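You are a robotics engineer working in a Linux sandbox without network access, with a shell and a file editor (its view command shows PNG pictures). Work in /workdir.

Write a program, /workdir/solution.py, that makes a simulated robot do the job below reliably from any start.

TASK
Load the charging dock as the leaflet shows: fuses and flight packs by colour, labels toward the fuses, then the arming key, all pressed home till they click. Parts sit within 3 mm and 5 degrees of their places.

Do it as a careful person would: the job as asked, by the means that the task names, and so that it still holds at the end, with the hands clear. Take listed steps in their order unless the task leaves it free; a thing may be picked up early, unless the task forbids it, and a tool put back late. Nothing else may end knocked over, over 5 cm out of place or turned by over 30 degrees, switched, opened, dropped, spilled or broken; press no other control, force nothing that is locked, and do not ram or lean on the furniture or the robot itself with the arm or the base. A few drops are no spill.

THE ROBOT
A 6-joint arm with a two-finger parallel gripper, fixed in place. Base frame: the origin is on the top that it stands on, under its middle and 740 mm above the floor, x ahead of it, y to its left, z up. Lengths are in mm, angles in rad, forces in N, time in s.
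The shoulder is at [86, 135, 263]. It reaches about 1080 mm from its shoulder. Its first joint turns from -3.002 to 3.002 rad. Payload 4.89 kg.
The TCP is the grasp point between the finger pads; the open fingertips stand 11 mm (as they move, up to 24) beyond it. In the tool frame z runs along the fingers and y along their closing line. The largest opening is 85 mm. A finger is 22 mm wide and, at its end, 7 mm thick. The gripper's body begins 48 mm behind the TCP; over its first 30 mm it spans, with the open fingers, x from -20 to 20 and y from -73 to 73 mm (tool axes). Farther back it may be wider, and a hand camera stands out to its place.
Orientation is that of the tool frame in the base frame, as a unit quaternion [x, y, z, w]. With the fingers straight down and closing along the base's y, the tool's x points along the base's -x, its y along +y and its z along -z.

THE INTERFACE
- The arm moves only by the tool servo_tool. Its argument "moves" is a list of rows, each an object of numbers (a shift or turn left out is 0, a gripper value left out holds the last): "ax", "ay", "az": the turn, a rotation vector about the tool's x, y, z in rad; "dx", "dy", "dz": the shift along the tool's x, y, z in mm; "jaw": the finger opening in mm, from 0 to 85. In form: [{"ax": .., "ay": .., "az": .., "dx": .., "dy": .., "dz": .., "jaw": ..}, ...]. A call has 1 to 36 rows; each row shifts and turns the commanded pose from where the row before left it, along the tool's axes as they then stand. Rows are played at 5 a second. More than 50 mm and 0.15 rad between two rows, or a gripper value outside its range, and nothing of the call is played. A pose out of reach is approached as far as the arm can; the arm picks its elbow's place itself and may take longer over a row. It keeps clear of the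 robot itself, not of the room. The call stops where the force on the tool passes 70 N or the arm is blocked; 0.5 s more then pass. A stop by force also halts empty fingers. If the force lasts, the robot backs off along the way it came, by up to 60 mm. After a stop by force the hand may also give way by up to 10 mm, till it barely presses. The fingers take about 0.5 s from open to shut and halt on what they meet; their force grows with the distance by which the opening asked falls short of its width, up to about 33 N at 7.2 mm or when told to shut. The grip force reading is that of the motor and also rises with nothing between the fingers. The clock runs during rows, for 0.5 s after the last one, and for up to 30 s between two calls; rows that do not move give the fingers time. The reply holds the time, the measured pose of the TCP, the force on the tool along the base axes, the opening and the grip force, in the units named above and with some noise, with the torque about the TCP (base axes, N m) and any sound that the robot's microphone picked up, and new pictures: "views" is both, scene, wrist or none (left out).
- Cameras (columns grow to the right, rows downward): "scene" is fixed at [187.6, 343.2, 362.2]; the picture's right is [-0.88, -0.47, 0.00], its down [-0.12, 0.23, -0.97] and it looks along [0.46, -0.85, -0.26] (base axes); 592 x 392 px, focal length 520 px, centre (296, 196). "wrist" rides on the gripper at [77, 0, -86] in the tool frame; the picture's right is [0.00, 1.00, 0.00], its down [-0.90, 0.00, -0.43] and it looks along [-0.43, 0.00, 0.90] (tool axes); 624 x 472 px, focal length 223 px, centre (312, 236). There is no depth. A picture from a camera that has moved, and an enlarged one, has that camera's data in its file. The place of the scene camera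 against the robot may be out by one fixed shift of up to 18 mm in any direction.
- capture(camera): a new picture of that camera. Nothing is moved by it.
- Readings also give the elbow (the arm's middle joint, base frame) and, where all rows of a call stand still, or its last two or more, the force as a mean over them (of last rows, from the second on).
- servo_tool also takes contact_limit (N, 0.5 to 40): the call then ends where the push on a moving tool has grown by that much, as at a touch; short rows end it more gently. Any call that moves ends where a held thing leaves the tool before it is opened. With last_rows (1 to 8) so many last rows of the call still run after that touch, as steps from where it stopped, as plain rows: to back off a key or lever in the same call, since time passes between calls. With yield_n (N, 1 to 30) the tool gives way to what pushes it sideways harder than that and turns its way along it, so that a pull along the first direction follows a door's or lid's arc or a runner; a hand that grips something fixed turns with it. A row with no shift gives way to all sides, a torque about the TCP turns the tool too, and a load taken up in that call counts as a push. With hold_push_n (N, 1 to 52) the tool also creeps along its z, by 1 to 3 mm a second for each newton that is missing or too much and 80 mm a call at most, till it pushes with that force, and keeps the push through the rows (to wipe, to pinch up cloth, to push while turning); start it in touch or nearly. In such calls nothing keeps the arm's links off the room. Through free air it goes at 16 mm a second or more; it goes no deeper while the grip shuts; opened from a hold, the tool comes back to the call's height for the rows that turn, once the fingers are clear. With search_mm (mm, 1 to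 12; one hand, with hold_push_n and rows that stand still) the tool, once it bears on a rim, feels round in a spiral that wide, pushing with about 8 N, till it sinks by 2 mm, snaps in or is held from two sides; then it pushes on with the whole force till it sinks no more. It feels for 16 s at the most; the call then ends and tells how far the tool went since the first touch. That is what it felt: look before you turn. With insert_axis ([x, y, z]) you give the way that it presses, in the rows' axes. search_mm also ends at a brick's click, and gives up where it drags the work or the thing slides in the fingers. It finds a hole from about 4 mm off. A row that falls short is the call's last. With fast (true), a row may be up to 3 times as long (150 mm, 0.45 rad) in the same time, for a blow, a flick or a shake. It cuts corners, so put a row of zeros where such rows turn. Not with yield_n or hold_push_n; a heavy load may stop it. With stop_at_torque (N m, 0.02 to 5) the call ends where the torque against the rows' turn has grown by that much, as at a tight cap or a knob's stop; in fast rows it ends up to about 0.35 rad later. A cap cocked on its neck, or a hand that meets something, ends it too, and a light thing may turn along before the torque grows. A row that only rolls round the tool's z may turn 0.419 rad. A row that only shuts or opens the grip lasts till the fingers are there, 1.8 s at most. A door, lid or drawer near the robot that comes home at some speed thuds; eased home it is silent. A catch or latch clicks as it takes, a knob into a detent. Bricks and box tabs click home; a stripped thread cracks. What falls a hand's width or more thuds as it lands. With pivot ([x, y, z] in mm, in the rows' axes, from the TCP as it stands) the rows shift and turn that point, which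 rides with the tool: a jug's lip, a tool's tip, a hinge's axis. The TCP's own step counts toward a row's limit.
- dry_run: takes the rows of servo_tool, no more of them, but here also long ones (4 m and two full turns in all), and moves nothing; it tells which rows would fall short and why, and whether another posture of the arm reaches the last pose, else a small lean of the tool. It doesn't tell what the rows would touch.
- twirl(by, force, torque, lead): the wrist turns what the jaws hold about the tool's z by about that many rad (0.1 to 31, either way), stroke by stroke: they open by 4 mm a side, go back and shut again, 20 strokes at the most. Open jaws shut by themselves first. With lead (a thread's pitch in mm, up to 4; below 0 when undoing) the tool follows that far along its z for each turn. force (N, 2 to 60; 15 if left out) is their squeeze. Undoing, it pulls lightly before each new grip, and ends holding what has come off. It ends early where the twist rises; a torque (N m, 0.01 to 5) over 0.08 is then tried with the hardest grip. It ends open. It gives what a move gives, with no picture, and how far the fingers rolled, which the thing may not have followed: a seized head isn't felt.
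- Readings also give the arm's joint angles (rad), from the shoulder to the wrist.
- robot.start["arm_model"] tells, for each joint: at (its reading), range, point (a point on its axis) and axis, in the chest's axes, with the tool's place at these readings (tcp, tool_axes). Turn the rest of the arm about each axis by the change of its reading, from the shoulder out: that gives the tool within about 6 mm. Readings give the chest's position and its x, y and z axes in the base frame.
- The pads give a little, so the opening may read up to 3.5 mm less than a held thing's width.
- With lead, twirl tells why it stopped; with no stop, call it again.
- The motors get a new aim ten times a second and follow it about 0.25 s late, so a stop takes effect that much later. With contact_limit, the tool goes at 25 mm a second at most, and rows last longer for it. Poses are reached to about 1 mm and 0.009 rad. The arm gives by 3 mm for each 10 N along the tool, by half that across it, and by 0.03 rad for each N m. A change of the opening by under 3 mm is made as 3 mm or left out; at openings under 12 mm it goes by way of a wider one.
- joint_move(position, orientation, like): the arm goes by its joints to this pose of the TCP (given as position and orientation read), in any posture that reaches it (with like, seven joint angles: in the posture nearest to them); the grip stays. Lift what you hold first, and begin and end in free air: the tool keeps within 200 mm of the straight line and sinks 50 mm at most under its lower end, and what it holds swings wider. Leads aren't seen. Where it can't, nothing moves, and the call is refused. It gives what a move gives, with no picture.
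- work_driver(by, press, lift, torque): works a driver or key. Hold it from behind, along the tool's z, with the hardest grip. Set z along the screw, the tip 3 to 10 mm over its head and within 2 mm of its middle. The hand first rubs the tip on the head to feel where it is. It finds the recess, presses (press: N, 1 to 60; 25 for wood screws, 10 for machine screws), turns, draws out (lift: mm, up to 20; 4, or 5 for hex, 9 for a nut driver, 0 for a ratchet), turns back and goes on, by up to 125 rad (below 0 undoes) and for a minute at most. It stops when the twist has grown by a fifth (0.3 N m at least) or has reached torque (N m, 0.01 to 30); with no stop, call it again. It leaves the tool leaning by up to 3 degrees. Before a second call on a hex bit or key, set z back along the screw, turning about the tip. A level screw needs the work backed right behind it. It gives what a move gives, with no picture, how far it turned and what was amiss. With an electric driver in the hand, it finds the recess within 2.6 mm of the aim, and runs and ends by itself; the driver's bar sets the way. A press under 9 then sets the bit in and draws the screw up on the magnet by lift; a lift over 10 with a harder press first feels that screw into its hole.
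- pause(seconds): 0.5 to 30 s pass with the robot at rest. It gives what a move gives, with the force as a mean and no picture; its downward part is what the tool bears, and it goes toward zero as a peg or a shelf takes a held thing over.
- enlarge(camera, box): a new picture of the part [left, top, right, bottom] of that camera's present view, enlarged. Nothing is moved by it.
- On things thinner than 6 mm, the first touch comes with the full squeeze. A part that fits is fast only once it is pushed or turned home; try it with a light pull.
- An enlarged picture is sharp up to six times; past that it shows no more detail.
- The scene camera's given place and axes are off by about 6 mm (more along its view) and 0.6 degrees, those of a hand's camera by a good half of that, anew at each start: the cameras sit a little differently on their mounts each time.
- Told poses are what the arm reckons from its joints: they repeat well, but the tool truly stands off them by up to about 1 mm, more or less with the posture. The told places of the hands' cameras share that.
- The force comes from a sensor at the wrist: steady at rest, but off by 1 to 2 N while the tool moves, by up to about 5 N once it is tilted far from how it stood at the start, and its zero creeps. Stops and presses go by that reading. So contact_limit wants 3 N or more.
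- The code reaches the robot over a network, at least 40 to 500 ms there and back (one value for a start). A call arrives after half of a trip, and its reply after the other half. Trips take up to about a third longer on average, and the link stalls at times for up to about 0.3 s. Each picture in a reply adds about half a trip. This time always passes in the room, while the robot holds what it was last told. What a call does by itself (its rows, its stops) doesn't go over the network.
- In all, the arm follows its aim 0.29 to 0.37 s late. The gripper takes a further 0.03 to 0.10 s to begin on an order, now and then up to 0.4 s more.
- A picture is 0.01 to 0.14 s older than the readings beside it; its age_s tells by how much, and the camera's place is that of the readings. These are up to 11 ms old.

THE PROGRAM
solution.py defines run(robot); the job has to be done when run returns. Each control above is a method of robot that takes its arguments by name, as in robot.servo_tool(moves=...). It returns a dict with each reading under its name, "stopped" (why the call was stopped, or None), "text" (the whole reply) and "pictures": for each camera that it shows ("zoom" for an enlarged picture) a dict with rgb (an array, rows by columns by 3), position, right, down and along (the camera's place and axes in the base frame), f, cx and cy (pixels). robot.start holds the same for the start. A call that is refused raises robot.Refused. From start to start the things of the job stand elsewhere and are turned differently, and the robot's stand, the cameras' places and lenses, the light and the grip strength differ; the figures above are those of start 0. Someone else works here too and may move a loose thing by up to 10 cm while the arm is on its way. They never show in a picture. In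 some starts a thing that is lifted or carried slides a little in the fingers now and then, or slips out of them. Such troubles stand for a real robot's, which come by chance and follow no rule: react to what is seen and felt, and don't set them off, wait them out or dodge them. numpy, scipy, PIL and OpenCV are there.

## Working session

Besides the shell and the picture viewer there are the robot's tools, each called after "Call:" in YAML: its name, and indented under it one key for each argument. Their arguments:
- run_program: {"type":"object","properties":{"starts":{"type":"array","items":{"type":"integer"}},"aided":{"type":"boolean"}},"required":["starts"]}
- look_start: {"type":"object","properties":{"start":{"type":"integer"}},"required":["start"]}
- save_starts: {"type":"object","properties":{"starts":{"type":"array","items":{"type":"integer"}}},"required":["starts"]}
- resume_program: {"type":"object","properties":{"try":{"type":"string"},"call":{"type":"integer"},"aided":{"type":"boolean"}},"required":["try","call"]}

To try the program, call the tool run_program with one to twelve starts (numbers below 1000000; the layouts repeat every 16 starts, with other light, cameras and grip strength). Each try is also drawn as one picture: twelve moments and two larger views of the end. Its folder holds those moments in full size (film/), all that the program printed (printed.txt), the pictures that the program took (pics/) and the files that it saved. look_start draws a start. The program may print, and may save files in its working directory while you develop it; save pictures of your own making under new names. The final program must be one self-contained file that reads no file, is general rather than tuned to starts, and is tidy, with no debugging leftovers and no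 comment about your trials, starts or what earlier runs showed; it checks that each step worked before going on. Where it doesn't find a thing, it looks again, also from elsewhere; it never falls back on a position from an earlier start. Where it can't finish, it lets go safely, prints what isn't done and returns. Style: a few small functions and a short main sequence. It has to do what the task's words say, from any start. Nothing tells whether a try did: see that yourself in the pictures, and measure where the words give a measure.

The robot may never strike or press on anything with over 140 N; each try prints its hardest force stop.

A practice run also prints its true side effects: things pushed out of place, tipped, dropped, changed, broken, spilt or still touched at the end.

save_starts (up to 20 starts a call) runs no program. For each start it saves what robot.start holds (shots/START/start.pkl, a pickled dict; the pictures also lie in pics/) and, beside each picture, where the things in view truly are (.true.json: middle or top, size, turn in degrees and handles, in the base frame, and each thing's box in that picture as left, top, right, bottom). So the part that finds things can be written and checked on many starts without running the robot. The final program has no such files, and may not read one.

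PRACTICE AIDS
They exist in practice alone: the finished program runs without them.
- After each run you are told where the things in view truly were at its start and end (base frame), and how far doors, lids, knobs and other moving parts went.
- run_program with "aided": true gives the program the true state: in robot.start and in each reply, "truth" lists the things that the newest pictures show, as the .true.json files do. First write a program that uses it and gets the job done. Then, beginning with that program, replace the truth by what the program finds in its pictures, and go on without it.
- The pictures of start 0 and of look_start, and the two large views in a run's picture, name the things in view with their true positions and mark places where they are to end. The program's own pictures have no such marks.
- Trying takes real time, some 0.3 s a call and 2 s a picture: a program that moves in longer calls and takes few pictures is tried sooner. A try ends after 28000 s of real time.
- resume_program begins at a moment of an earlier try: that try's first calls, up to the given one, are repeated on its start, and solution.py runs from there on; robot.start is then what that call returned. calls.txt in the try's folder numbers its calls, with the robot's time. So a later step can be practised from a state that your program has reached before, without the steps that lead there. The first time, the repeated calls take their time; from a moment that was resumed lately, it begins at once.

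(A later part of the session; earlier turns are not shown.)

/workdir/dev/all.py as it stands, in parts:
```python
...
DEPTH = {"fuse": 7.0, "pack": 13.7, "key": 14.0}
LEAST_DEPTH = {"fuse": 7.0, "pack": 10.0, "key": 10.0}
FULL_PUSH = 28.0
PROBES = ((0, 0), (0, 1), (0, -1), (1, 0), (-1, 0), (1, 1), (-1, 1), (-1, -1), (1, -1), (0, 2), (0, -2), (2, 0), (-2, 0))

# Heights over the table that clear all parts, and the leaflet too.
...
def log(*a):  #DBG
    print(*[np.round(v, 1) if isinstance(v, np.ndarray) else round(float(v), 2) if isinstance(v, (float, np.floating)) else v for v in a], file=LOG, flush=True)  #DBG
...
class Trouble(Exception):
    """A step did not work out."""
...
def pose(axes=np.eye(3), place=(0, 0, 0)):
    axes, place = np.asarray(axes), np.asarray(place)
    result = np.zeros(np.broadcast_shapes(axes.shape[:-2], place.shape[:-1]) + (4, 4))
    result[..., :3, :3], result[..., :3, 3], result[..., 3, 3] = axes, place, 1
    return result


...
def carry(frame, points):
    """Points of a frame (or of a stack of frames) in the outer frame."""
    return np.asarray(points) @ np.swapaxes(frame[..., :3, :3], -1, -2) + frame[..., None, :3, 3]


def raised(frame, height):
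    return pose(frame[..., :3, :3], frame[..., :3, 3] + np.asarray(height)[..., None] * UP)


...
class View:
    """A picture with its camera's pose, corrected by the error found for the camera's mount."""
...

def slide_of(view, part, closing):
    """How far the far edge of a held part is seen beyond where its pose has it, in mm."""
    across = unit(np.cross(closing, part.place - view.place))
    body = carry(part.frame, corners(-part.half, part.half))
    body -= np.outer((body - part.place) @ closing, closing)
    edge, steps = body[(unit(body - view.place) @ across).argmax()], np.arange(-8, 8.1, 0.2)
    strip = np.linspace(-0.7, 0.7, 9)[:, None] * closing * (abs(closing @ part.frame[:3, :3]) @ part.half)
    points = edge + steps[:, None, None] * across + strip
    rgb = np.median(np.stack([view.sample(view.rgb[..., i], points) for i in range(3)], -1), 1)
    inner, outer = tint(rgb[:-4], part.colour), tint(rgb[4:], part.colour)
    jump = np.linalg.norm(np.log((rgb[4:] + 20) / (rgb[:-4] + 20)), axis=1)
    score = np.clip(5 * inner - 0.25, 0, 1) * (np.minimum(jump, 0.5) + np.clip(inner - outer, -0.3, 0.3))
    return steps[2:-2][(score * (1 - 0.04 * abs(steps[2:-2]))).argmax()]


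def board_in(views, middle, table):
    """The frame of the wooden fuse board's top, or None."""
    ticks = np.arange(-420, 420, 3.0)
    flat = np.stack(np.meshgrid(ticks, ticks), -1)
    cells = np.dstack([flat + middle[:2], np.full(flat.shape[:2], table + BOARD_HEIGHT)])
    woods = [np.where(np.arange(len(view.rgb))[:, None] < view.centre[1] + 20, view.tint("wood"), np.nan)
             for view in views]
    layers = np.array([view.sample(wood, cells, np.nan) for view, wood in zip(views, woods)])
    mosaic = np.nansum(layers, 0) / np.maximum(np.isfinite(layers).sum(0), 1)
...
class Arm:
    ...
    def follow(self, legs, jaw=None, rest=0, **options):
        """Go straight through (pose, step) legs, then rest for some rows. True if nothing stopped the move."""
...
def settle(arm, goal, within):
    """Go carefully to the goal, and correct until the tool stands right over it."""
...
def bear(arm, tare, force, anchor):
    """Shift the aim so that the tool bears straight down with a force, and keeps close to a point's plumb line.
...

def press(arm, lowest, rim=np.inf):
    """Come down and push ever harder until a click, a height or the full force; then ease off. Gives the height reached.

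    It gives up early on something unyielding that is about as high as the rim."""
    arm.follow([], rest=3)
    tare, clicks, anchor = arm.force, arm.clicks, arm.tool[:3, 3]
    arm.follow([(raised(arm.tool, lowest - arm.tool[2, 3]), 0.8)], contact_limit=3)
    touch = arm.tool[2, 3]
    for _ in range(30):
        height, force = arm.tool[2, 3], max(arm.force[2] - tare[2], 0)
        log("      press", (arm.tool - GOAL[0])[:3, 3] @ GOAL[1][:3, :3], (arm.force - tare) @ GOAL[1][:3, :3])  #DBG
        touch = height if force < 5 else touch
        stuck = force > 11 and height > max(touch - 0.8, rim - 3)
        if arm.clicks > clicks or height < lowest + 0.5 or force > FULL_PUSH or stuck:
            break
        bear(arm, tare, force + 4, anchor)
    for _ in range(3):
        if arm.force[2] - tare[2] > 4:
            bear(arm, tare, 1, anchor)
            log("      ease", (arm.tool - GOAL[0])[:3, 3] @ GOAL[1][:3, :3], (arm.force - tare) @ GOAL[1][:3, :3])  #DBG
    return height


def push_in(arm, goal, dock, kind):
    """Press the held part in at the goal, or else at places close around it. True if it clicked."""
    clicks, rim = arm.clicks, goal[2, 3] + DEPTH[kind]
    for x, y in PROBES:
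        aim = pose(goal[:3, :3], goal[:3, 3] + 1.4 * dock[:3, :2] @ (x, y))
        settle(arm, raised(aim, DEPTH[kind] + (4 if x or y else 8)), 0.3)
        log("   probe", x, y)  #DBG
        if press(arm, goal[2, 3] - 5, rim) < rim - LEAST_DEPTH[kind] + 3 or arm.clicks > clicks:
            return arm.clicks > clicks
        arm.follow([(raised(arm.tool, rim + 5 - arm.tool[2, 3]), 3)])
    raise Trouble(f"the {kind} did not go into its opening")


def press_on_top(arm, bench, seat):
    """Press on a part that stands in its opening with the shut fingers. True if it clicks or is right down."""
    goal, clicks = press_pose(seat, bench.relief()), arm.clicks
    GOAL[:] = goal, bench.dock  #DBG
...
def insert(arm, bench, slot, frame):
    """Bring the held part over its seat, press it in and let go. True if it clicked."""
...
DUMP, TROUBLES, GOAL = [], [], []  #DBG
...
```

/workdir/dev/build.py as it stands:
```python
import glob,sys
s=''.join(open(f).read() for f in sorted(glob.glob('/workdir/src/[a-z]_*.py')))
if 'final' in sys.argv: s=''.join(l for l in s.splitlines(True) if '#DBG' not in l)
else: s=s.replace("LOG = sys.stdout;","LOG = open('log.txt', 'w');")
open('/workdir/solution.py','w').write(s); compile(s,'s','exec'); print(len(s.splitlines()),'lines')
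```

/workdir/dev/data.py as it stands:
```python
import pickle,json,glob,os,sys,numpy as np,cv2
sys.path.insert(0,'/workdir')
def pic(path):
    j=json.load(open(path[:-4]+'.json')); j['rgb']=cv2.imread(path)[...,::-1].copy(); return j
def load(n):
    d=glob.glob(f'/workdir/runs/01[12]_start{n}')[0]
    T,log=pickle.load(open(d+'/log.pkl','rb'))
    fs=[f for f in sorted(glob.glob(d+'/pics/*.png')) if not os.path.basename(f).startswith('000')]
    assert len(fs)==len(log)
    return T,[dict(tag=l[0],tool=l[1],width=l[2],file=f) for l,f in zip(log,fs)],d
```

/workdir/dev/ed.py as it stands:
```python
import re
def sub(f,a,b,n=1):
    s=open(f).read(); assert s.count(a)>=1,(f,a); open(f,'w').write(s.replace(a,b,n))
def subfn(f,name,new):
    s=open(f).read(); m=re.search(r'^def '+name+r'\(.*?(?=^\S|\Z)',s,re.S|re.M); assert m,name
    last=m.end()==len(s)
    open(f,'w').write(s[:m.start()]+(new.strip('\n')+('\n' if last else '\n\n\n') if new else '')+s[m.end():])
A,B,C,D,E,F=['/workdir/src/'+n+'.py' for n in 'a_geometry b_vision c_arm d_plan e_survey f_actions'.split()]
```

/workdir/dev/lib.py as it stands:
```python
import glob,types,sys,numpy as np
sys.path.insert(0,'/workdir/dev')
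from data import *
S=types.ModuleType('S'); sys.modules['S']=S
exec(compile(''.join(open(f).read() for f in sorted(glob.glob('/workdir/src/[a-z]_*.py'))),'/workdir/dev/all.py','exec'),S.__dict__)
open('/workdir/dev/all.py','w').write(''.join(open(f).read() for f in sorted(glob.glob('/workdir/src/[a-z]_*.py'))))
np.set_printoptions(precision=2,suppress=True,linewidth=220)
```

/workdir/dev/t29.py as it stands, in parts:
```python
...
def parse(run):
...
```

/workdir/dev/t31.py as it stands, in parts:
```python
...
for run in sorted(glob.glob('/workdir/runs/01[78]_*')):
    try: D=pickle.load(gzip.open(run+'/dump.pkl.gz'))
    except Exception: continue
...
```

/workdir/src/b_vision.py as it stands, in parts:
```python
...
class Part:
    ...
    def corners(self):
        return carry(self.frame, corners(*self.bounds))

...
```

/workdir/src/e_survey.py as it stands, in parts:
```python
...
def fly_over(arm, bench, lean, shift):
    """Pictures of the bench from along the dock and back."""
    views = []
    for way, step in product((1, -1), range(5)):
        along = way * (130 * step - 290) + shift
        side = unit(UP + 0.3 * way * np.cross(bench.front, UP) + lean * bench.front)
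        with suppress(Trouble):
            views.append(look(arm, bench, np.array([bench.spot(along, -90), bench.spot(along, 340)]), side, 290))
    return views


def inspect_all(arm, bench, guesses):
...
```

```bash
cd /workdir && awk '/TROUBLE it did not click/{f=1} f' runs/019_start94/log.txt | grep "fit\|part\|rough" | head -12 | cut -c1-140; cd dev; cat > t35.py <<'EOF'
from lib import *
import gzip
big=[]
for run in sorted(glob.glob('/workdir/runs/01[3-9]_*')+glob.glob('/workdir/runs/02*_*')):
    try: D=pickle.load(gzip.open(run+'/dump.pkl.gz'))
    except Exception: continue
    for i,d in enumerate(D):
        t=d['truth']
        if t[0] is not None and np.linalg.norm(t[0])>2.2: big.append((run[-11:],i,d)); print(run[-11:],i,d['kind'],d['colour'],t[0],round(t[1],1),round(t[2],1),'lean',round(np.degrees(np.arccos(min(1,-d['tool'][2,2])))),d['rgb'].shape)
ims=[]
for name,i,d in big:
    im=d['rgb'][...,::-1].copy(); P=S.Part(d['kind'],d['colour'],d['tool']@d['load']); pts=S.carry(P.frame,S.corners(-P.half,P.half))
    loc=(pts-d['camera'][:3,3])@d['camera'][:3,:3]; px=d['centre']+d['f']*loc[:,:2]/loc[:,2:]
    cv2.polylines(im,[cv2.convexHull(np.int32(px))],True,(255,0,255),2); im=cv2.resize(im,(312,236)); cv2.putText(im,f'{name} {i}',(3,14),0,0.5,(255,0,255),1); ims.append(im)
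while len(ims)%4: ims.append(0*ims[0])
cv2.imwrite('/tmp/t.png',np.vstack([np.hstack(ims[i:i+4]) for i in range(0,len(ims),4)]))
EOF
python3 t35.py
```

```text
   with rough 1 {'yellow'}
   with rough 5 {'yellow'}
   fit yellow pack [1014.7 -250.1   -3. ] pack [1015.2 -247.7   57.6] 1.21
   fit yellow pack [ 882.  -477.2  -39. ] pack [ 887.7 -483.    37.2] 1.25
   fit yellow pack [ 824.1 -556.   -39. ] pack [ 830.9 -551.3   35.4] 1.34
   with rough 3 {'yellow'}
   fit yellow pack [1005.8 -242.6   -2.7] pack [1014.8 -247.9   57.5] 1.19
   with rough 5 {'yellow'}
   fit yellow pack [ 818.6 -492.1  -39. ] fuse [ 822.2 -496.7   34.3] 1.24
   fit yellow pack [ 825.4 -553.5  -39. ] pack [ 830.9 -551.5   35.5] 1.34
   fit yellow pack [1000.8 -248.3   -2.7] pack [1022.  -248.1   49.1] 0.77
   with rough 1 {'yellow'}
017_start48 1 fuse blue [-0.41  0.08 -2.45] -0.4 -1.1 lean 44 (472, 624, 3)
017_start48 4 fuse yellow [ 0.38 -0.29 -2.34] -0.2 -0.0 lean 0 (472, 624, 3)
017_start48 6 pack blue [ 0.35 -0.87 -2.29] 0.8 0.2 lean 1 (472, 624, 3)
017_start48 7 fuse red [-0.36 -0.79 -2.18] -1.1 -1.9 lean 14 (472, 624, 3)
017_start48 11 fuse yellow [ 0.86 -0.52 -2.56] 0.0 -0.4 lean 5 (472, 624, 3)
017_start48 14 pack red [ 0.55 -1.02 -2.43] -0.2 -0.1 lean 0 (472, 624, 3)
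017_start48 17 pack blue [0.45 1.15 1.85] 0.8 0.1 lean 0 (472, 624, 3)
017_start48 19 key green [ 0.32 -0.74 -2.27] -0.2 0.8 lean 0 (472, 624, 3)
017_start53 0 fuse blue [-1.13 -0.29 -2.02] -1.1 3.2 lean 1 (472, 624, 3)
017_start56 18 pack blue [ 0.95 -0.45  3.92] -0.3 0.2 lean 1 (472, 624, 3)
017_start56 20 key green [ 0.78 -0.48  2.07] -0.4 -0.2 lean 0 (472, 624, 3)
017_start57 11 pack blue [0.09 0.38 2.43] 1.7 0.4 lean 10 (472, 624, 3)
018_start64 8 pack yellow [-0.31 -0.65  3.01] -0.3 -0.1 lean 0 (472, 624, 3)
018_start73 1 fuse red [-2.23 -0.73 -1.19] 0.6 -0.2 lean 20 (472, 624, 3)
018_start73 2 fuse yellow [-2.18 -0.08 -0.48] 0.8 -0.1 lean 20 (472, 624, 3)
19_start105 7 pack red [-0.34  0.06  2.99] 0.7 0.3 lean 30 (472, 624, 3)
19_start105 12 key green [-0.09 -0.21 -2.35] -0.2 -0.4 lean 9 (472, 624, 3)
019_start82 11 pack yellow [ 0.96 -0.85 -2.1 ] -0.5 -0.3 lean 0 (472, 624, 3)
019_start86 0 fuse blue [ 1.84  0.42 -1.73] -0.4 -0.1 lean 35 (472, 624, 3)
019_start86 2 fuse yellow [ 1.96 -0.5  -1.02] 0.5 -0.2 lean 34 (472, 624, 3)
019_start86 3 fuse red [-2.15  0.43 -0.99] 0.7 -1.2 lean 45 (472, 624, 3)
019_start86 5 fuse yellow [ 1.8   0.25 -1.48] 0.8 -0.1 lean 45 (472, 624, 3)
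019_start94 0 fuse blue [-1.58 -0.37 -2.  ] 5.9 -2.1 lean 0 (472, 624, 3)
019_start94 11 pack yellow [12.83  0.55  4.09] 19.7 -0.1 lean 20 (472, 624, 3)
```

View /tmp/t.png

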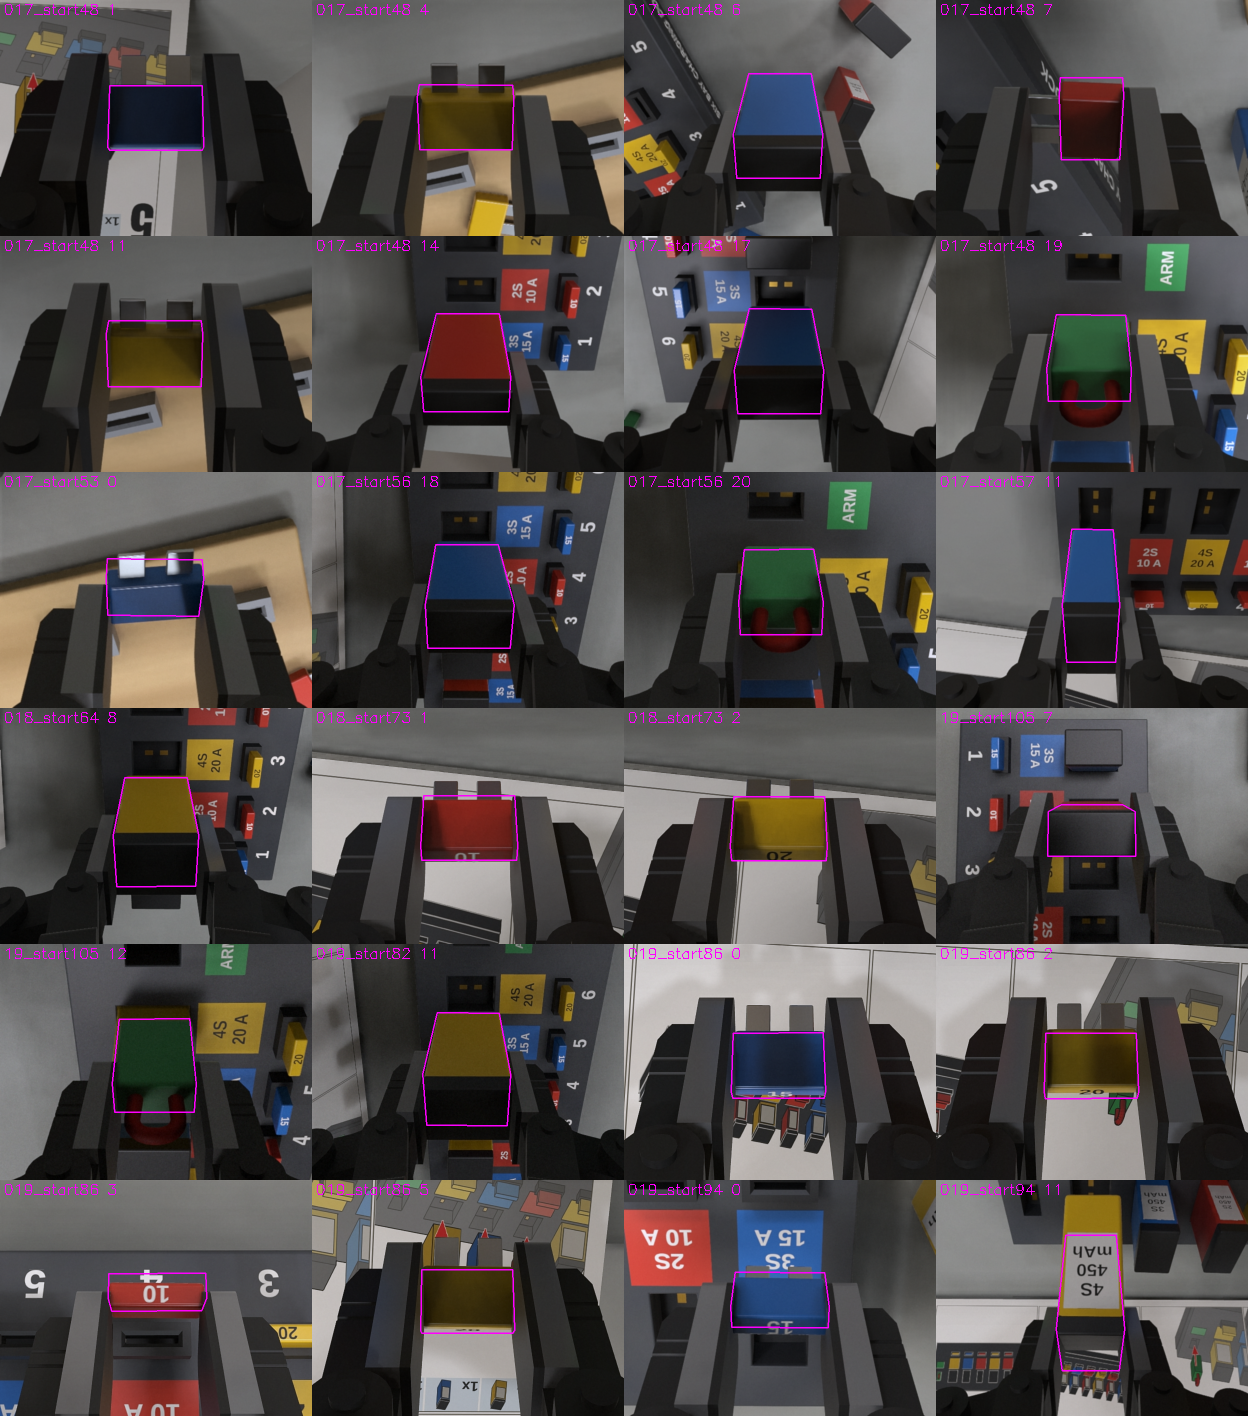

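```bash
cd /workdir/dev && grep "took" ../runs/019_start94/log.txt | awk '{printf "%s/%s ", $2,$3}'; echo; cat > t36.py <<'EOF'
from t29 import *
import collections
np.set_printoptions(precision=1,suppress=True,linewidth=200)
st=collections.defaultdict(list)
for run in sorted(sum((glob.glob('/workdir/runs/'+p) for p in sys.argv[1:]),[])):
    for c in parse(run):
        r=np.array(c['probes'][-1]['rows'])
        st[c['kind']].append([len(c['probes']),c['seated'] is True,len(c['top']),np.linalg.norm(r[:,3:5],axis=1).max(),np.linalg.norm(r[-1,:2]-1.4*np.array(c['probes'][-1]['at'])),r[:,5].max(),len(r),r[0,2]])
        if len(c['probes'])>1 or not c['seated']: print(c['run'],c['kind'],c['lean'][1],c['seated'],len(c['top']),c['hand'][:4],' | '.join(f"({p['at'][0]:.0f},{p['at'][1]:.0f}) {p['rows'][0][2]:.1f}>{p['rows'][-1][2]:.1f}" for p in c['probes']))
for k,v in st.items():
    v=np.array(v,float); print(k,len(v),'clicked',v[:,1].sum(),'lat',np.percentile(v[:,3],[50,90,100]),'drift',np.percentile(v[:,4],[50,90,100]),'Fz',np.percentile(v[:,5],[50,90,100]),'rows',np.percentile(v[:,6],[50,100]),'first',np.sort(v[:,7])[-3:])
EOF
python3 t36.py '019_*'; cat > t37.py <<'EOF'
from lib import *
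import gzip,types
DD=[]
for run in sorted(glob.glob('/workdir/runs/01[3-9]_*')+glob.glob('/workdir/runs/02*_*')):
    try: D=pickle.load(gzip.open(run+'/dump.pkl.gz'))
    except Exception: continue
    DD+=[(run[-11:],i,d) for i,d in enumerate(D) if d['truth'][0] is not None]
src=open('all.py').read(); fn=src[src.index('def slide_of'):src.index('def board_in')]
V=[]
for name,i,d in DD:
    v=S.View.__new__(S.View); v.frame=d['camera']; v.place=v.frame[:3,3]; v.f=d['f']; v.centre=d['centre']; v.rgb=d['rgb']; V.append(v)
for lim,w in ((8,0.04),(16,0.04),(16,0.025)):
    g=dict(S.__dict__); exec(fn.replace('-8, 8.1',f'-8, {lim}.1').replace('0.04 *',f'{w} *'),g)
    s=np.array([g['slide_of'](v,S.Part(d['kind'],d['colour'],d['tool']@d['load']),d['tool'][:3,1]) for v,(n,i,d) in zip(V,DD)])
    print(lim,w,len(s),[(n,i,d['kind'],round(float(x),1)) for x,(n,i,d) in zip(s,DD) if not -3.5<x<2.5])
EOF
python3 t37.py
```

```text
19.2/21.7 18.9/21.9 18.9/21.4 18.9/21.1 18.9/21.8 18.9/21.9 18.9/22.1 18.9/21.3 18.9/20.9 18.9/22.4 18.9/22.2 18.9/22.2 14.7/21.6 22.8/21.8 15.3/21.7 19.2/21.3 23.1/21.4 
start94 pack 20.0 False 2 [2.0, 12.8, 0.6, 4.1] (0,0) 22.5>-5.0
start99 key 45.0 False 1 [0.0, 0.1, -0.4, -0.8] (0,0) 5.8>2.9
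fuse 60 clicked 60.0 lat [2.9 3.8 6. ] drift [0.5 0.9 1.4] Fz [14.6 15.5 16.3] rows [10. 11.] first [7.7 7.9 8.3]
pack 60 clicked 59.0 lat [ 3.   4.6 18.7] drift [0.6 1.2 5.7] Fz [14.8 16.2 22.2] rows [12. 25.] first [13.4 16.7 22.5]
key 9 clicked 8.0 lat [2.6 3.7 3.8] drift [0.5 0.7 0.9] Fz [14.3 18.8 29. ] rows [14. 15.] first [12.6 13.  15.8]
8 0.04 569 [('017_start56', 6, 'fuse', -5.2), ('018_start71', 9, 'pack', -7.6)]
16 0.04 569 [('017_start56', 6, 'fuse', -5.2), ('018_start71', 9, 'pack', -7.6)]
16 0.025 569 [('017_start56', 6, 'fuse', 10.4), ('017_start56', 9, 'fuse', 9.8), ('018_start71', 9, 'pack', -7.6), ('018_start78', 4, 'fuse', 10.2)]
```

```bash
cd /workdir && cat > /tmp/e5.py <<'EOF'
import sys; sys.path.insert(0,'/workdir/dev')
from ed import *
subfn(F,'press','''
def press(arm, lowest, rim=np.inf):
    """Come down and push ever harder until a click, a height or the full force; then ease off. Gives the height reached.

    It gives up early where the tool is forced sideways, and on something firm that is as high as the rim or higher."""
    arm.follow([], rest=3)
    tare, clicks, anchor = arm.force, arm.clicks, arm.tool[:3, 3]
    arm.follow([(raised(arm.tool, lowest - arm.tool[2, 3]), 0.8)], contact_limit=3)
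    touch = arm.tool[2, 3]
    for _ in range(30):
        height, force = arm.tool[2, 3], max(arm.force[2] - tare[2], 0)
        log("      press", (arm.tool - GOAL[0])[:3, 3] @ GOAL[1][:3, :3], (arm.force - tare) @ GOAL[1][:3, :3])  #DBG
        touch = height if force < 5 else touch
        stuck = force > 11 and height > max(touch - 0.8, rim - 3) or force > 5 and height > rim + 5
        askew = np.linalg.norm((arm.force - tare)[:2]) > 10
        if arm.clicks > clicks or height < lowest + 0.5 or force > FULL_PUSH or stuck or askew:
            break
        bear(arm, tare, force + 4, anchor)
    for _ in range(3):
        if arm.force[2] - tare[2] > 4:
            bear(arm, tare, 1, anchor)
            log("      ease", (arm.tool - GOAL[0])[:3, 3] @ GOAL[1][:3, :3], (arm.force - tare) @ GOAL[1][:3, :3])  #DBG
    return height
''')
subfn(F,'push_in','''
def push_in(arm, goal, dock, kind):
    """Press the held part in at the goal, or else at places close around it. True if it clicked."""
    clicks, rim, hover = arm.clicks, goal[2, 3] + DEPTH[kind], 8
    for shift in PROBES:
        settle(arm, pose(goal[:3, :3], goal[:3, 3] + dock[:3, :3] @ [*shift, DEPTH[kind] + hover]), 0.3)
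        log("   probe", *np.round(shift / 1.4))  #DBG
        height = press(arm, goal[2, 3] - 5, rim)
        if arm.clicks > clicks or height < rim - LEAST_DEPTH[kind] + 3:
            return arm.clicks > clicks
        if height > rim + 5:
            break
        hover = max(height - rim, 0) + 4
        arm.follow([(raised(arm.tool, rim + hover + 1 - arm.tool[2, 3]), 3)])
    raise Trouble(f"the {kind} did not go into its opening")
''')
sub(A,"PROBES = ((0, 0), (0, 1), (0, -1), (1, 0), (-1, 0), (1, 1), (-1, 1), (-1, -1), (1, -1), (0, 2), (0, -2), (2, 0), (-2, 0))\n",
"PROBES = 1.4 * np.array([(0, 0), (0, 1), (0, -1), (1, 0), (-1, 0), (1, 1), (-1, 1), (-1, -1), (1, -1),\n                         (0, 2), (0, -2), (2, 0), (-2, 0)])\n")
sub(E,'''side, 290))
    return views''','''side, 290))
    if len(views) < 3:
        raise Trouble("the arm cannot get over the bench")
    return views''')
EOF
python3 /tmp/e5.py && python3 dev/build.py && for r in 018_start64 018_start54 019_start105 019_start82; do awk '/^call/{c=$0} /TROUBLE the part slipped/{print substr(c,1,130); f=1} f&&/   part /{print "     ",substr($0,1,60); n++} /^call/{f=0}' runs/$r/log.txt | head -12; grep calibrated runs/$r/log.txt | cut -c1-40; done
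```

```text
1531 lines
call 170 the red fuse of channel 2 <- fuse [ 428.3 -247.4   10.2] [ 436.2 -372.     2.3] 10.8 19.3 [10. 10.]
         part red fuse [ 400.4 -236.5    2.7] moved [ 0.2  0.3 -2.
call 544 the blue pack of channel 1 <- pack [ 616.6 -616.4   25.1] home 2.44 30.0 [0. 0.]
         part blue pack [ 607.1 -615.8   26. ] moved [-1.  -6.7  4
         part yellow pack [ 655.2 -499.9   25.8] moved [ 2.8 -4.3 
call 794 the arming key <- key [ 391.6 -321.8   13.2] home 2.55 20.8 [0. 0.]
         part green key [ 422.6 -358.4    5.3] moved [ 0.6  0.  -2
calibrated [ 464.2 -520.9   35.8] [ 0.7 
call 315 the blue fuse of channel 5 <- fuse [ 605.8 -121.     2.2] home 6.64 18.9 [45. 45.]
         part blue fuse [ 727.1 -211.8   42.6] moved [ 0.4 -1.1 -1
calibrated [ 780.1 -174.8   35.7] [-1.3 
call 276 the blue fuse of channel 5 <- fuse [ 757.6 -291.1  -50.7] [ 904.  -265.5  -58.8] 10.3 19.3 [5. 5.]
         part blue fuse [ 792.6 -286.5   10.7] moved [ 1.4  1.  -0
         part yellow pack [773.8  56.7  26. ] moved [5.  0.4 4. ] 
call 488 the blue pack of channel 1 <- key [ 986.8 -297.8  -47.4] [ 920.  -297.5  -47.4] 1.96 20.8 [15. 15.]
         part green key [ 964.  -297.3   13.7] moved [ 1.6  0.7 -3
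         part yellow pack [774.2  56.2  25.9] moved [4.6 0.7 3.9] 
calibrated [1000.3 -128.6  -25.3] [ 0.2 
call 262 the red fuse of channel 4 <- fuse [621.5  -7.8   8.8] [ 572.5 -117.8    0.7] 7.74 18.9 [5. 5.]
         part red fuse [621.5  -7.3  10.5] moved [ 0.2  0.3 -0.5] 
         part yellow pack [739.9 -17.   25.2] moved [-0.   4.9  3.
calibrated [ 682.4 -217.    34.2] [ 1.  
```

```bash
cd /workdir && ls && wc -l src/*.py solution.py && cat dev/build.py && python3 dev/build.py && python3 -c "import ast;ast.parse(open('solution.py').read())"
```

```text
dev
pics
runs
shots
solution.py
src
src_017
start0
v
   221 src/a_geometry.py
   377 src/b_vision.py
   163 src/c_arm.py
   320 src/d_plan.py
   214 src/e_survey.py
   236 src/f_actions.py
  1531 solution.py
  3062 total
import glob,sys
s=''.join(open(f).read() for f in sorted(glob.glob('/workdir/src/[a-z]_*.py')))
if 'final' in sys.argv: s=''.join(l for l in s.splitlines(True) if '#DBG' not in l)
else: s=s.replace("LOG = sys.stdout;","LOG = open('log.txt', 'w');")
open('/workdir/solution.py','w').write(s); compile(s,'s','exec'); print(len(s.splitlines()),'lines')
1531 lines
```

```bash
cd /workdir && cat src/f_actions.py
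```

```text
# ---------------------------------------------------------------- handling the parts

def line_up(arm, bench, part, grasp):
    """From over the part, turned as for the grasp, see that it is still there and where exactly."""
    airspace, planes = bench.airspace(), []
    for side in (-35, 35):
        travel(arm, part.frame @ grasp.tools @ pose(place=[0, side, 0]), airspace, 85)
        planes.append(outline(arm.picture(part.place, part.span + 15), part))
    planes = np.vstack(planes)
    frame = refine(part, np.vstack([part.planes, planes, planes]), [0, 1, 2, 5])[0]
    score = misfit(overhang(part, frame, planes)) if len(planes) else np.inf
    log("   line up", len(planes), score, (frame - part.frame)[:3, 3], 100 * angle_between(frame, part.frame))  #DBG
    if score > 0.8 or np.linalg.norm((frame - part.frame)[:3, 3]) > 3:
        raise Trouble(f"the {part.colour} {part.kind} is not where it was")
    part.frame = frame


def gripped(part, tool):
    """The part in the tool frame, once the pads have centred it and lie flat on it."""
    frame = np.linalg.inv(tool) @ part.frame
    side = frame[:3, abs(frame[1, :3]).argmax()]
    held = replace(part, frame=pose(turn(np.cross(side * np.sign(side[1]), Y), 1.0) @ frame[:3, :3], frame[:3, 3]))
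    log("   off centre", held.corners[:, 1].mean())  #DBG
    held.frame[1, 3] -= held.corners[:, 1].mean()
    return held


def take(arm, bench, part, grasp):
    line_up(arm, bench, part, grasp)
    goal = part.frame @ grasp.tools
    travel(arm, goal, bench.airspace(), grasp.openings)
    lying = part.kind == "fuse" and abs(part.frame[2, 2]) < 0.8
    if not touch_down(arm, goal, 1.5 * lying):
        raise Trouble("something is under the fingers")
    log("   down", (arm.tool - goal)[:3, 3], bool(arm.stopped), arm.force)  #DBG
    arm.grip(0)
    if abs(arm.width - grasp.widths + 1) > 3:
        raise Trouble(f"the fingers did not close on the {part.colour} {part.kind} as they should ({arm.width} mm)")
    arm.load = gripped(part, arm.tool)
    bench.loose.remove(part)
    arm.follow([(raised(arm.tool, 12), 3)])
    log("   took", arm.width, arm.reply["grip_force"], arm.reply["clock"])  #DBG


def has_slid(arm):
    """Whether the held part is seen to have slid in the fingers."""
    seen = replace(arm.load, frame=arm.tool @ arm.load.frame)
    view = arm.picture(seen.place, seen.span + 5)
    slide = slide_of(view, seen, arm.tool[:3, 1])
    log("   in hand", slide, "truth", *truth_of(arm, seen))  #DBG
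    DUMP.append(dict(kind=seen.kind, colour=seen.colour, load=arm.load.frame.copy(), tool=arm.tool, camera=view.frame, f=view.f, centre=view.centre, rgb=np.uint8(view.rgb.clip(0, 255)), truth=truth_of(arm, seen), width=arm.width, clock=arm.reply["clock"]))  #DBG
    return not -3.5 < slide < 2.5


def truth_of(arm, part):  #DBG
    things = [t for t in arm.robot.truth if t["name"].split()[-1] == part.kind and "centre" in t]  #DBG
    if not things: return [None]  #DBG
    t = min(things, key=lambda t: np.linalg.norm(t["centre"] - part.corners.mean(0)))  #DBG
    return (t["centre"] - part.corners.mean(0)) @ arm.tool[:3, :3], t["tilt"] - np.degrees(np.arccos(min(1, part.frame[2, 2]))), (t["yaw"] - np.degrees(np.arctan2(part.frame[1, 0], part.frame[0, 0])) + 90) % 180 - 90  #DBG


def release(arm):
    arm.grip(min(max(arm.width + 4.5, 14), 85))
    arm.load = None
    arm.follow([(raised(arm.tool, 25), 6)])


def set_down(arm, bench, frame):
    """Put the held part on the table, and look how it has come to lie."""
    part, goal = replace(arm.load, frame=frame), frame @ np.linalg.inv(arm.load.frame)
    travel(arm, goal, bench.airspace())
    touch_down(arm, raised(goal, max(bench.relief().lift_needed(goal, arm.width), 0)), 4, 14)
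    log("   set", (arm.tool - goal)[:3, 3], bool(arm.stopped))  #DBG
    release(arm)
    bench.loose.append(part)
    if not inspect(arm, bench, part):
        raise Trouble(f"the {part.colour} {part.kind} is not where it was put")


def press(arm, lowest, rim=np.inf):
    """Come down and push ever harder until a click, a height or the full force; then ease off. Gives the height reached.

    It gives up early where the tool is forced sideways, and on something firm that is as high as the rim or higher."""
    arm.follow([], rest=3)
    tare, clicks, anchor = arm.force, arm.clicks, arm.tool[:3, 3]
    arm.follow([(raised(arm.tool, lowest - arm.tool[2, 3]), 0.8)], contact_limit=3)
    touch = arm.tool[2, 3]
    for _ in range(30):
        height, force = arm.tool[2, 3], max(arm.force[2] - tare[2], 0)
        log("      press", (arm.tool - GOAL[0])[:3, 3] @ GOAL[1][:3, :3], (arm.force - tare) @ GOAL[1][:3, :3])  #DBG
        touch = height if force < 5 else touch
        stuck = force > 11 and height > max(touch - 0.8, rim - 3) or force > 5 and height > rim + 5
        askew = np.linalg.norm((arm.force - tare)[:2]) > 10
        if arm.clicks > clicks or height < lowest + 0.5 or force > FULL_PUSH or stuck or askew:
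            break
        bear(arm, tare, force + 4, anchor)
    for _ in range(3):
        if arm.force[2] - tare[2] > 4:
            bear(arm, tare, 1, anchor)
            log("      ease", (arm.tool - GOAL[0])[:3, 3] @ GOAL[1][:3, :3], (arm.force - tare) @ GOAL[1][:3, :3])  #DBG
    return height


def push_in(arm, goal, dock, kind):
    """Press the held part in at the goal, or else at places close around it. True if it clicked."""
    clicks, rim, hover = arm.clicks, goal[2, 3] + DEPTH[kind], 8
    for shift in PROBES:
        settle(arm, pose(goal[:3, :3], goal[:3, 3] + dock[:3, :3] @ [*shift, DEPTH[kind] + hover]), 0.3)
        log("   probe", *np.round(shift / 1.4))  #DBG
        height = press(arm, goal[2, 3] - 5, rim)
        if arm.clicks > clicks or height < rim - LEAST_DEPTH[kind] + 3:
            return arm.clicks > clicks
        if height > rim + 5:
            break
        hover = max(height - rim, 0) + 4
        arm.follow([(raised(arm.tool, rim + hover + 1 - arm.tool[2, 3]), 3)])
    raise Trouble(f"the {kind} did not go into its opening")


def press_on_top(arm, bench, seat):
    """Press on a part that stands in its opening with the shut fingers. True if it clicks or is right down."""
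    goal, clicks = press_pose(seat, bench.relief()), arm.clicks
    GOAL[:] = goal, bench.dock  #DBG
    log("   on top")  #DBG
    travel(arm, goal, bench.relief_with([replace(seat, frame=raised(seat.frame, 20))]).above(bench.table + AIRSPACE), 0)
    settle(arm, raised(goal, DEPTH[seat.kind] + 4), 0.5)
    height = press(arm, goal[2, 3] - 5) - goal[2, 3]
    arm.follow([(raised(arm.tool, 25), 6)])
    return arm.clicks > clicks or -4 < height < 0.5


def insert(arm, bench, slot, frame):
    """Bring the held part over its seat, press it in and let go. True if it clicked."""
    in_dock = np.linalg.inv(bench.dock) @ frame @ np.linalg.inv(arm.load.frame)
    travel(arm, bench.dock @ in_dock, bench.airspace())
    seen = dock_seen(bench, arm.picture())
    if seen is None or np.linalg.norm((seen @ np.linalg.inv(bench.dock) @ frame - frame)[:2, 3]) > 2:
        find_dock(arm, bench)
        if bench.relief().lift_needed(bench.dock @ in_dock, arm.width) > 8:
            raise Trouble("there is no room for the fingers where the dock now stands")
        travel(arm, bench.dock @ in_dock, bench.airspace())
    if has_slid(arm) and not slot.retaken:
        slot.retaken = True
        raise Trouble("the part slid in the fingers")
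    GOAL[:] = bench.dock @ in_dock, bench.dock  #DBG
    clicked = push_in(arm, bench.dock @ in_dock, bench.dock, slot.kind)
    log("   seated", clicked, (arm.tool - GOAL[0])[:3, 3] @ bench.dock[:3, :3], arm.reply["clock"])  #DBG
    if not clicked and slot.kind == "fuse" and arm.follow([(raised(arm.tool, 12), 1)], contact_limit=7):
        raise Trouble("the fuse did not take hold in its socket")
    release(arm)
    return clicked


def let_go(arm, bench):
    """Free the hand: set down what it holds, and rise."""
    if arm.holds():
        held = replace(arm.load, frame=arm.tool @ arm.load.frame)
        grasp = Grasps(np.linalg.inv(arm.load.frame)[None], np.array([arm.width]), np.zeros(1), np.zeros(1))
        move = aside(bench, held, grasp)
        if move.part:
            return set_down(arm, bench, move.frame)
    release(arm)


def advance(arm, bench, slot):
    """Bring a part a step nearer to this slot. True once it is home."""
    move = next_move(bench, slot)
    log("call", arm.robot.n, slot, "<-", move.part.kind, move.part.place, "home" if move.home else move.frame[:3, 3], move.cost, move.grasp.widths, np.degrees(np.arccos(np.clip([-(move.part.frame @ move.grasp.tools)[2, 2], -(move.frame @ move.grasp.tools)[2, 2]], -1, 1))))  #DBG
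    bench.failed.append(move.part.frame @ move.grasp.tools)
    take(arm, bench, move.part, move.grasp)
    bench.failed.pop()
    if not move.home:
        set_down(arm, bench, move.frame)
        return False
    if insert(arm, bench, slot, move.frame) or any(press_on_top(arm, bench, slot.part(bench.dock)) for _ in range(2)):
        return True
    raise Trouble("it did not click")


def fill(arm, bench, slot):
    """Get a part home in this slot, and look over the bench anew whenever a step has gone wrong."""
    troubled = False
    for _ in range(14):
        try:
            if troubled:
                let_go(arm, bench)
                survey(arm, bench)
            troubled, slot.filled = False, advance(arm, bench, slot)
        except Trouble as trouble:
            print(f"Trying again for {slot}: {trouble}.")
            log("TROUBLE", trouble, "call", arm.robot.n); TROUBLES.append(1)  #DBG
            if len(TROUBLES) > 7: raise  #DBG
            troubled = True
        if slot.filled:
            return
    raise Trouble(f"{slot} could not be put in")


def withdraw(arm, bench):
    """End with the hand empty and high over the table."""
    if arm.load:
        with suppress(Trouble):
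            let_go(arm, bench)
    with suppress(Trouble):
        travel(arm, tool_pose(bench.spot(0, 120) + 200 * UP, -UP, roll_of(arm.tool)), bench.airspace())


DUMP, TROUBLES, GOAL = [], [], []  #DBG
class Spy:  #DBG
    def __init__(s, robot): s.robot, s.start, s.Refused, s.truth, s.n = robot, robot.start, robot.Refused, [], 0  #DBG
    def __getattr__(s, name):  #DBG
        def call(**k):  #DBG
            r = getattr(s.robot, name)(**k); s.n += 1  #DBG
            if r.get("truth"): s.truth = r["truth"]  #DBG
            if "heard" in r: log("      heard", r["heard"], name, "call", s.n)  #DBG
            if r.get("stopped") and "as much as was asked" not in r["stopped"]: log("      STOP", r["stopped"][:150], "call", s.n)  #DBG
            return r  #DBG
        return call  #DBG
def run(robot):
    robot = Spy(robot)  #DBG
    arm, bench = Arm(robot), None
    try:
        bench = find_bench(arm)
        calibrate(arm, bench)
        survey(arm, bench)
        for slot in bench.slots:
            fill(arm, bench, slot)
        print("The dock is loaded.")
    except (Trouble, robot.Refused) as trouble:
        left = ", ".join(str(slot) for slot in bench.slots if not slot.filled) if bench else "all parts"
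        print(f"Stopped, as {trouble}. Not home: {left}.")
    if bench:
        withdraw(arm, bench)
    import pickle, gzip; pickle.dump(DUMP, gzip.open("dump.pkl.gz", "wb"))  #DBG
```

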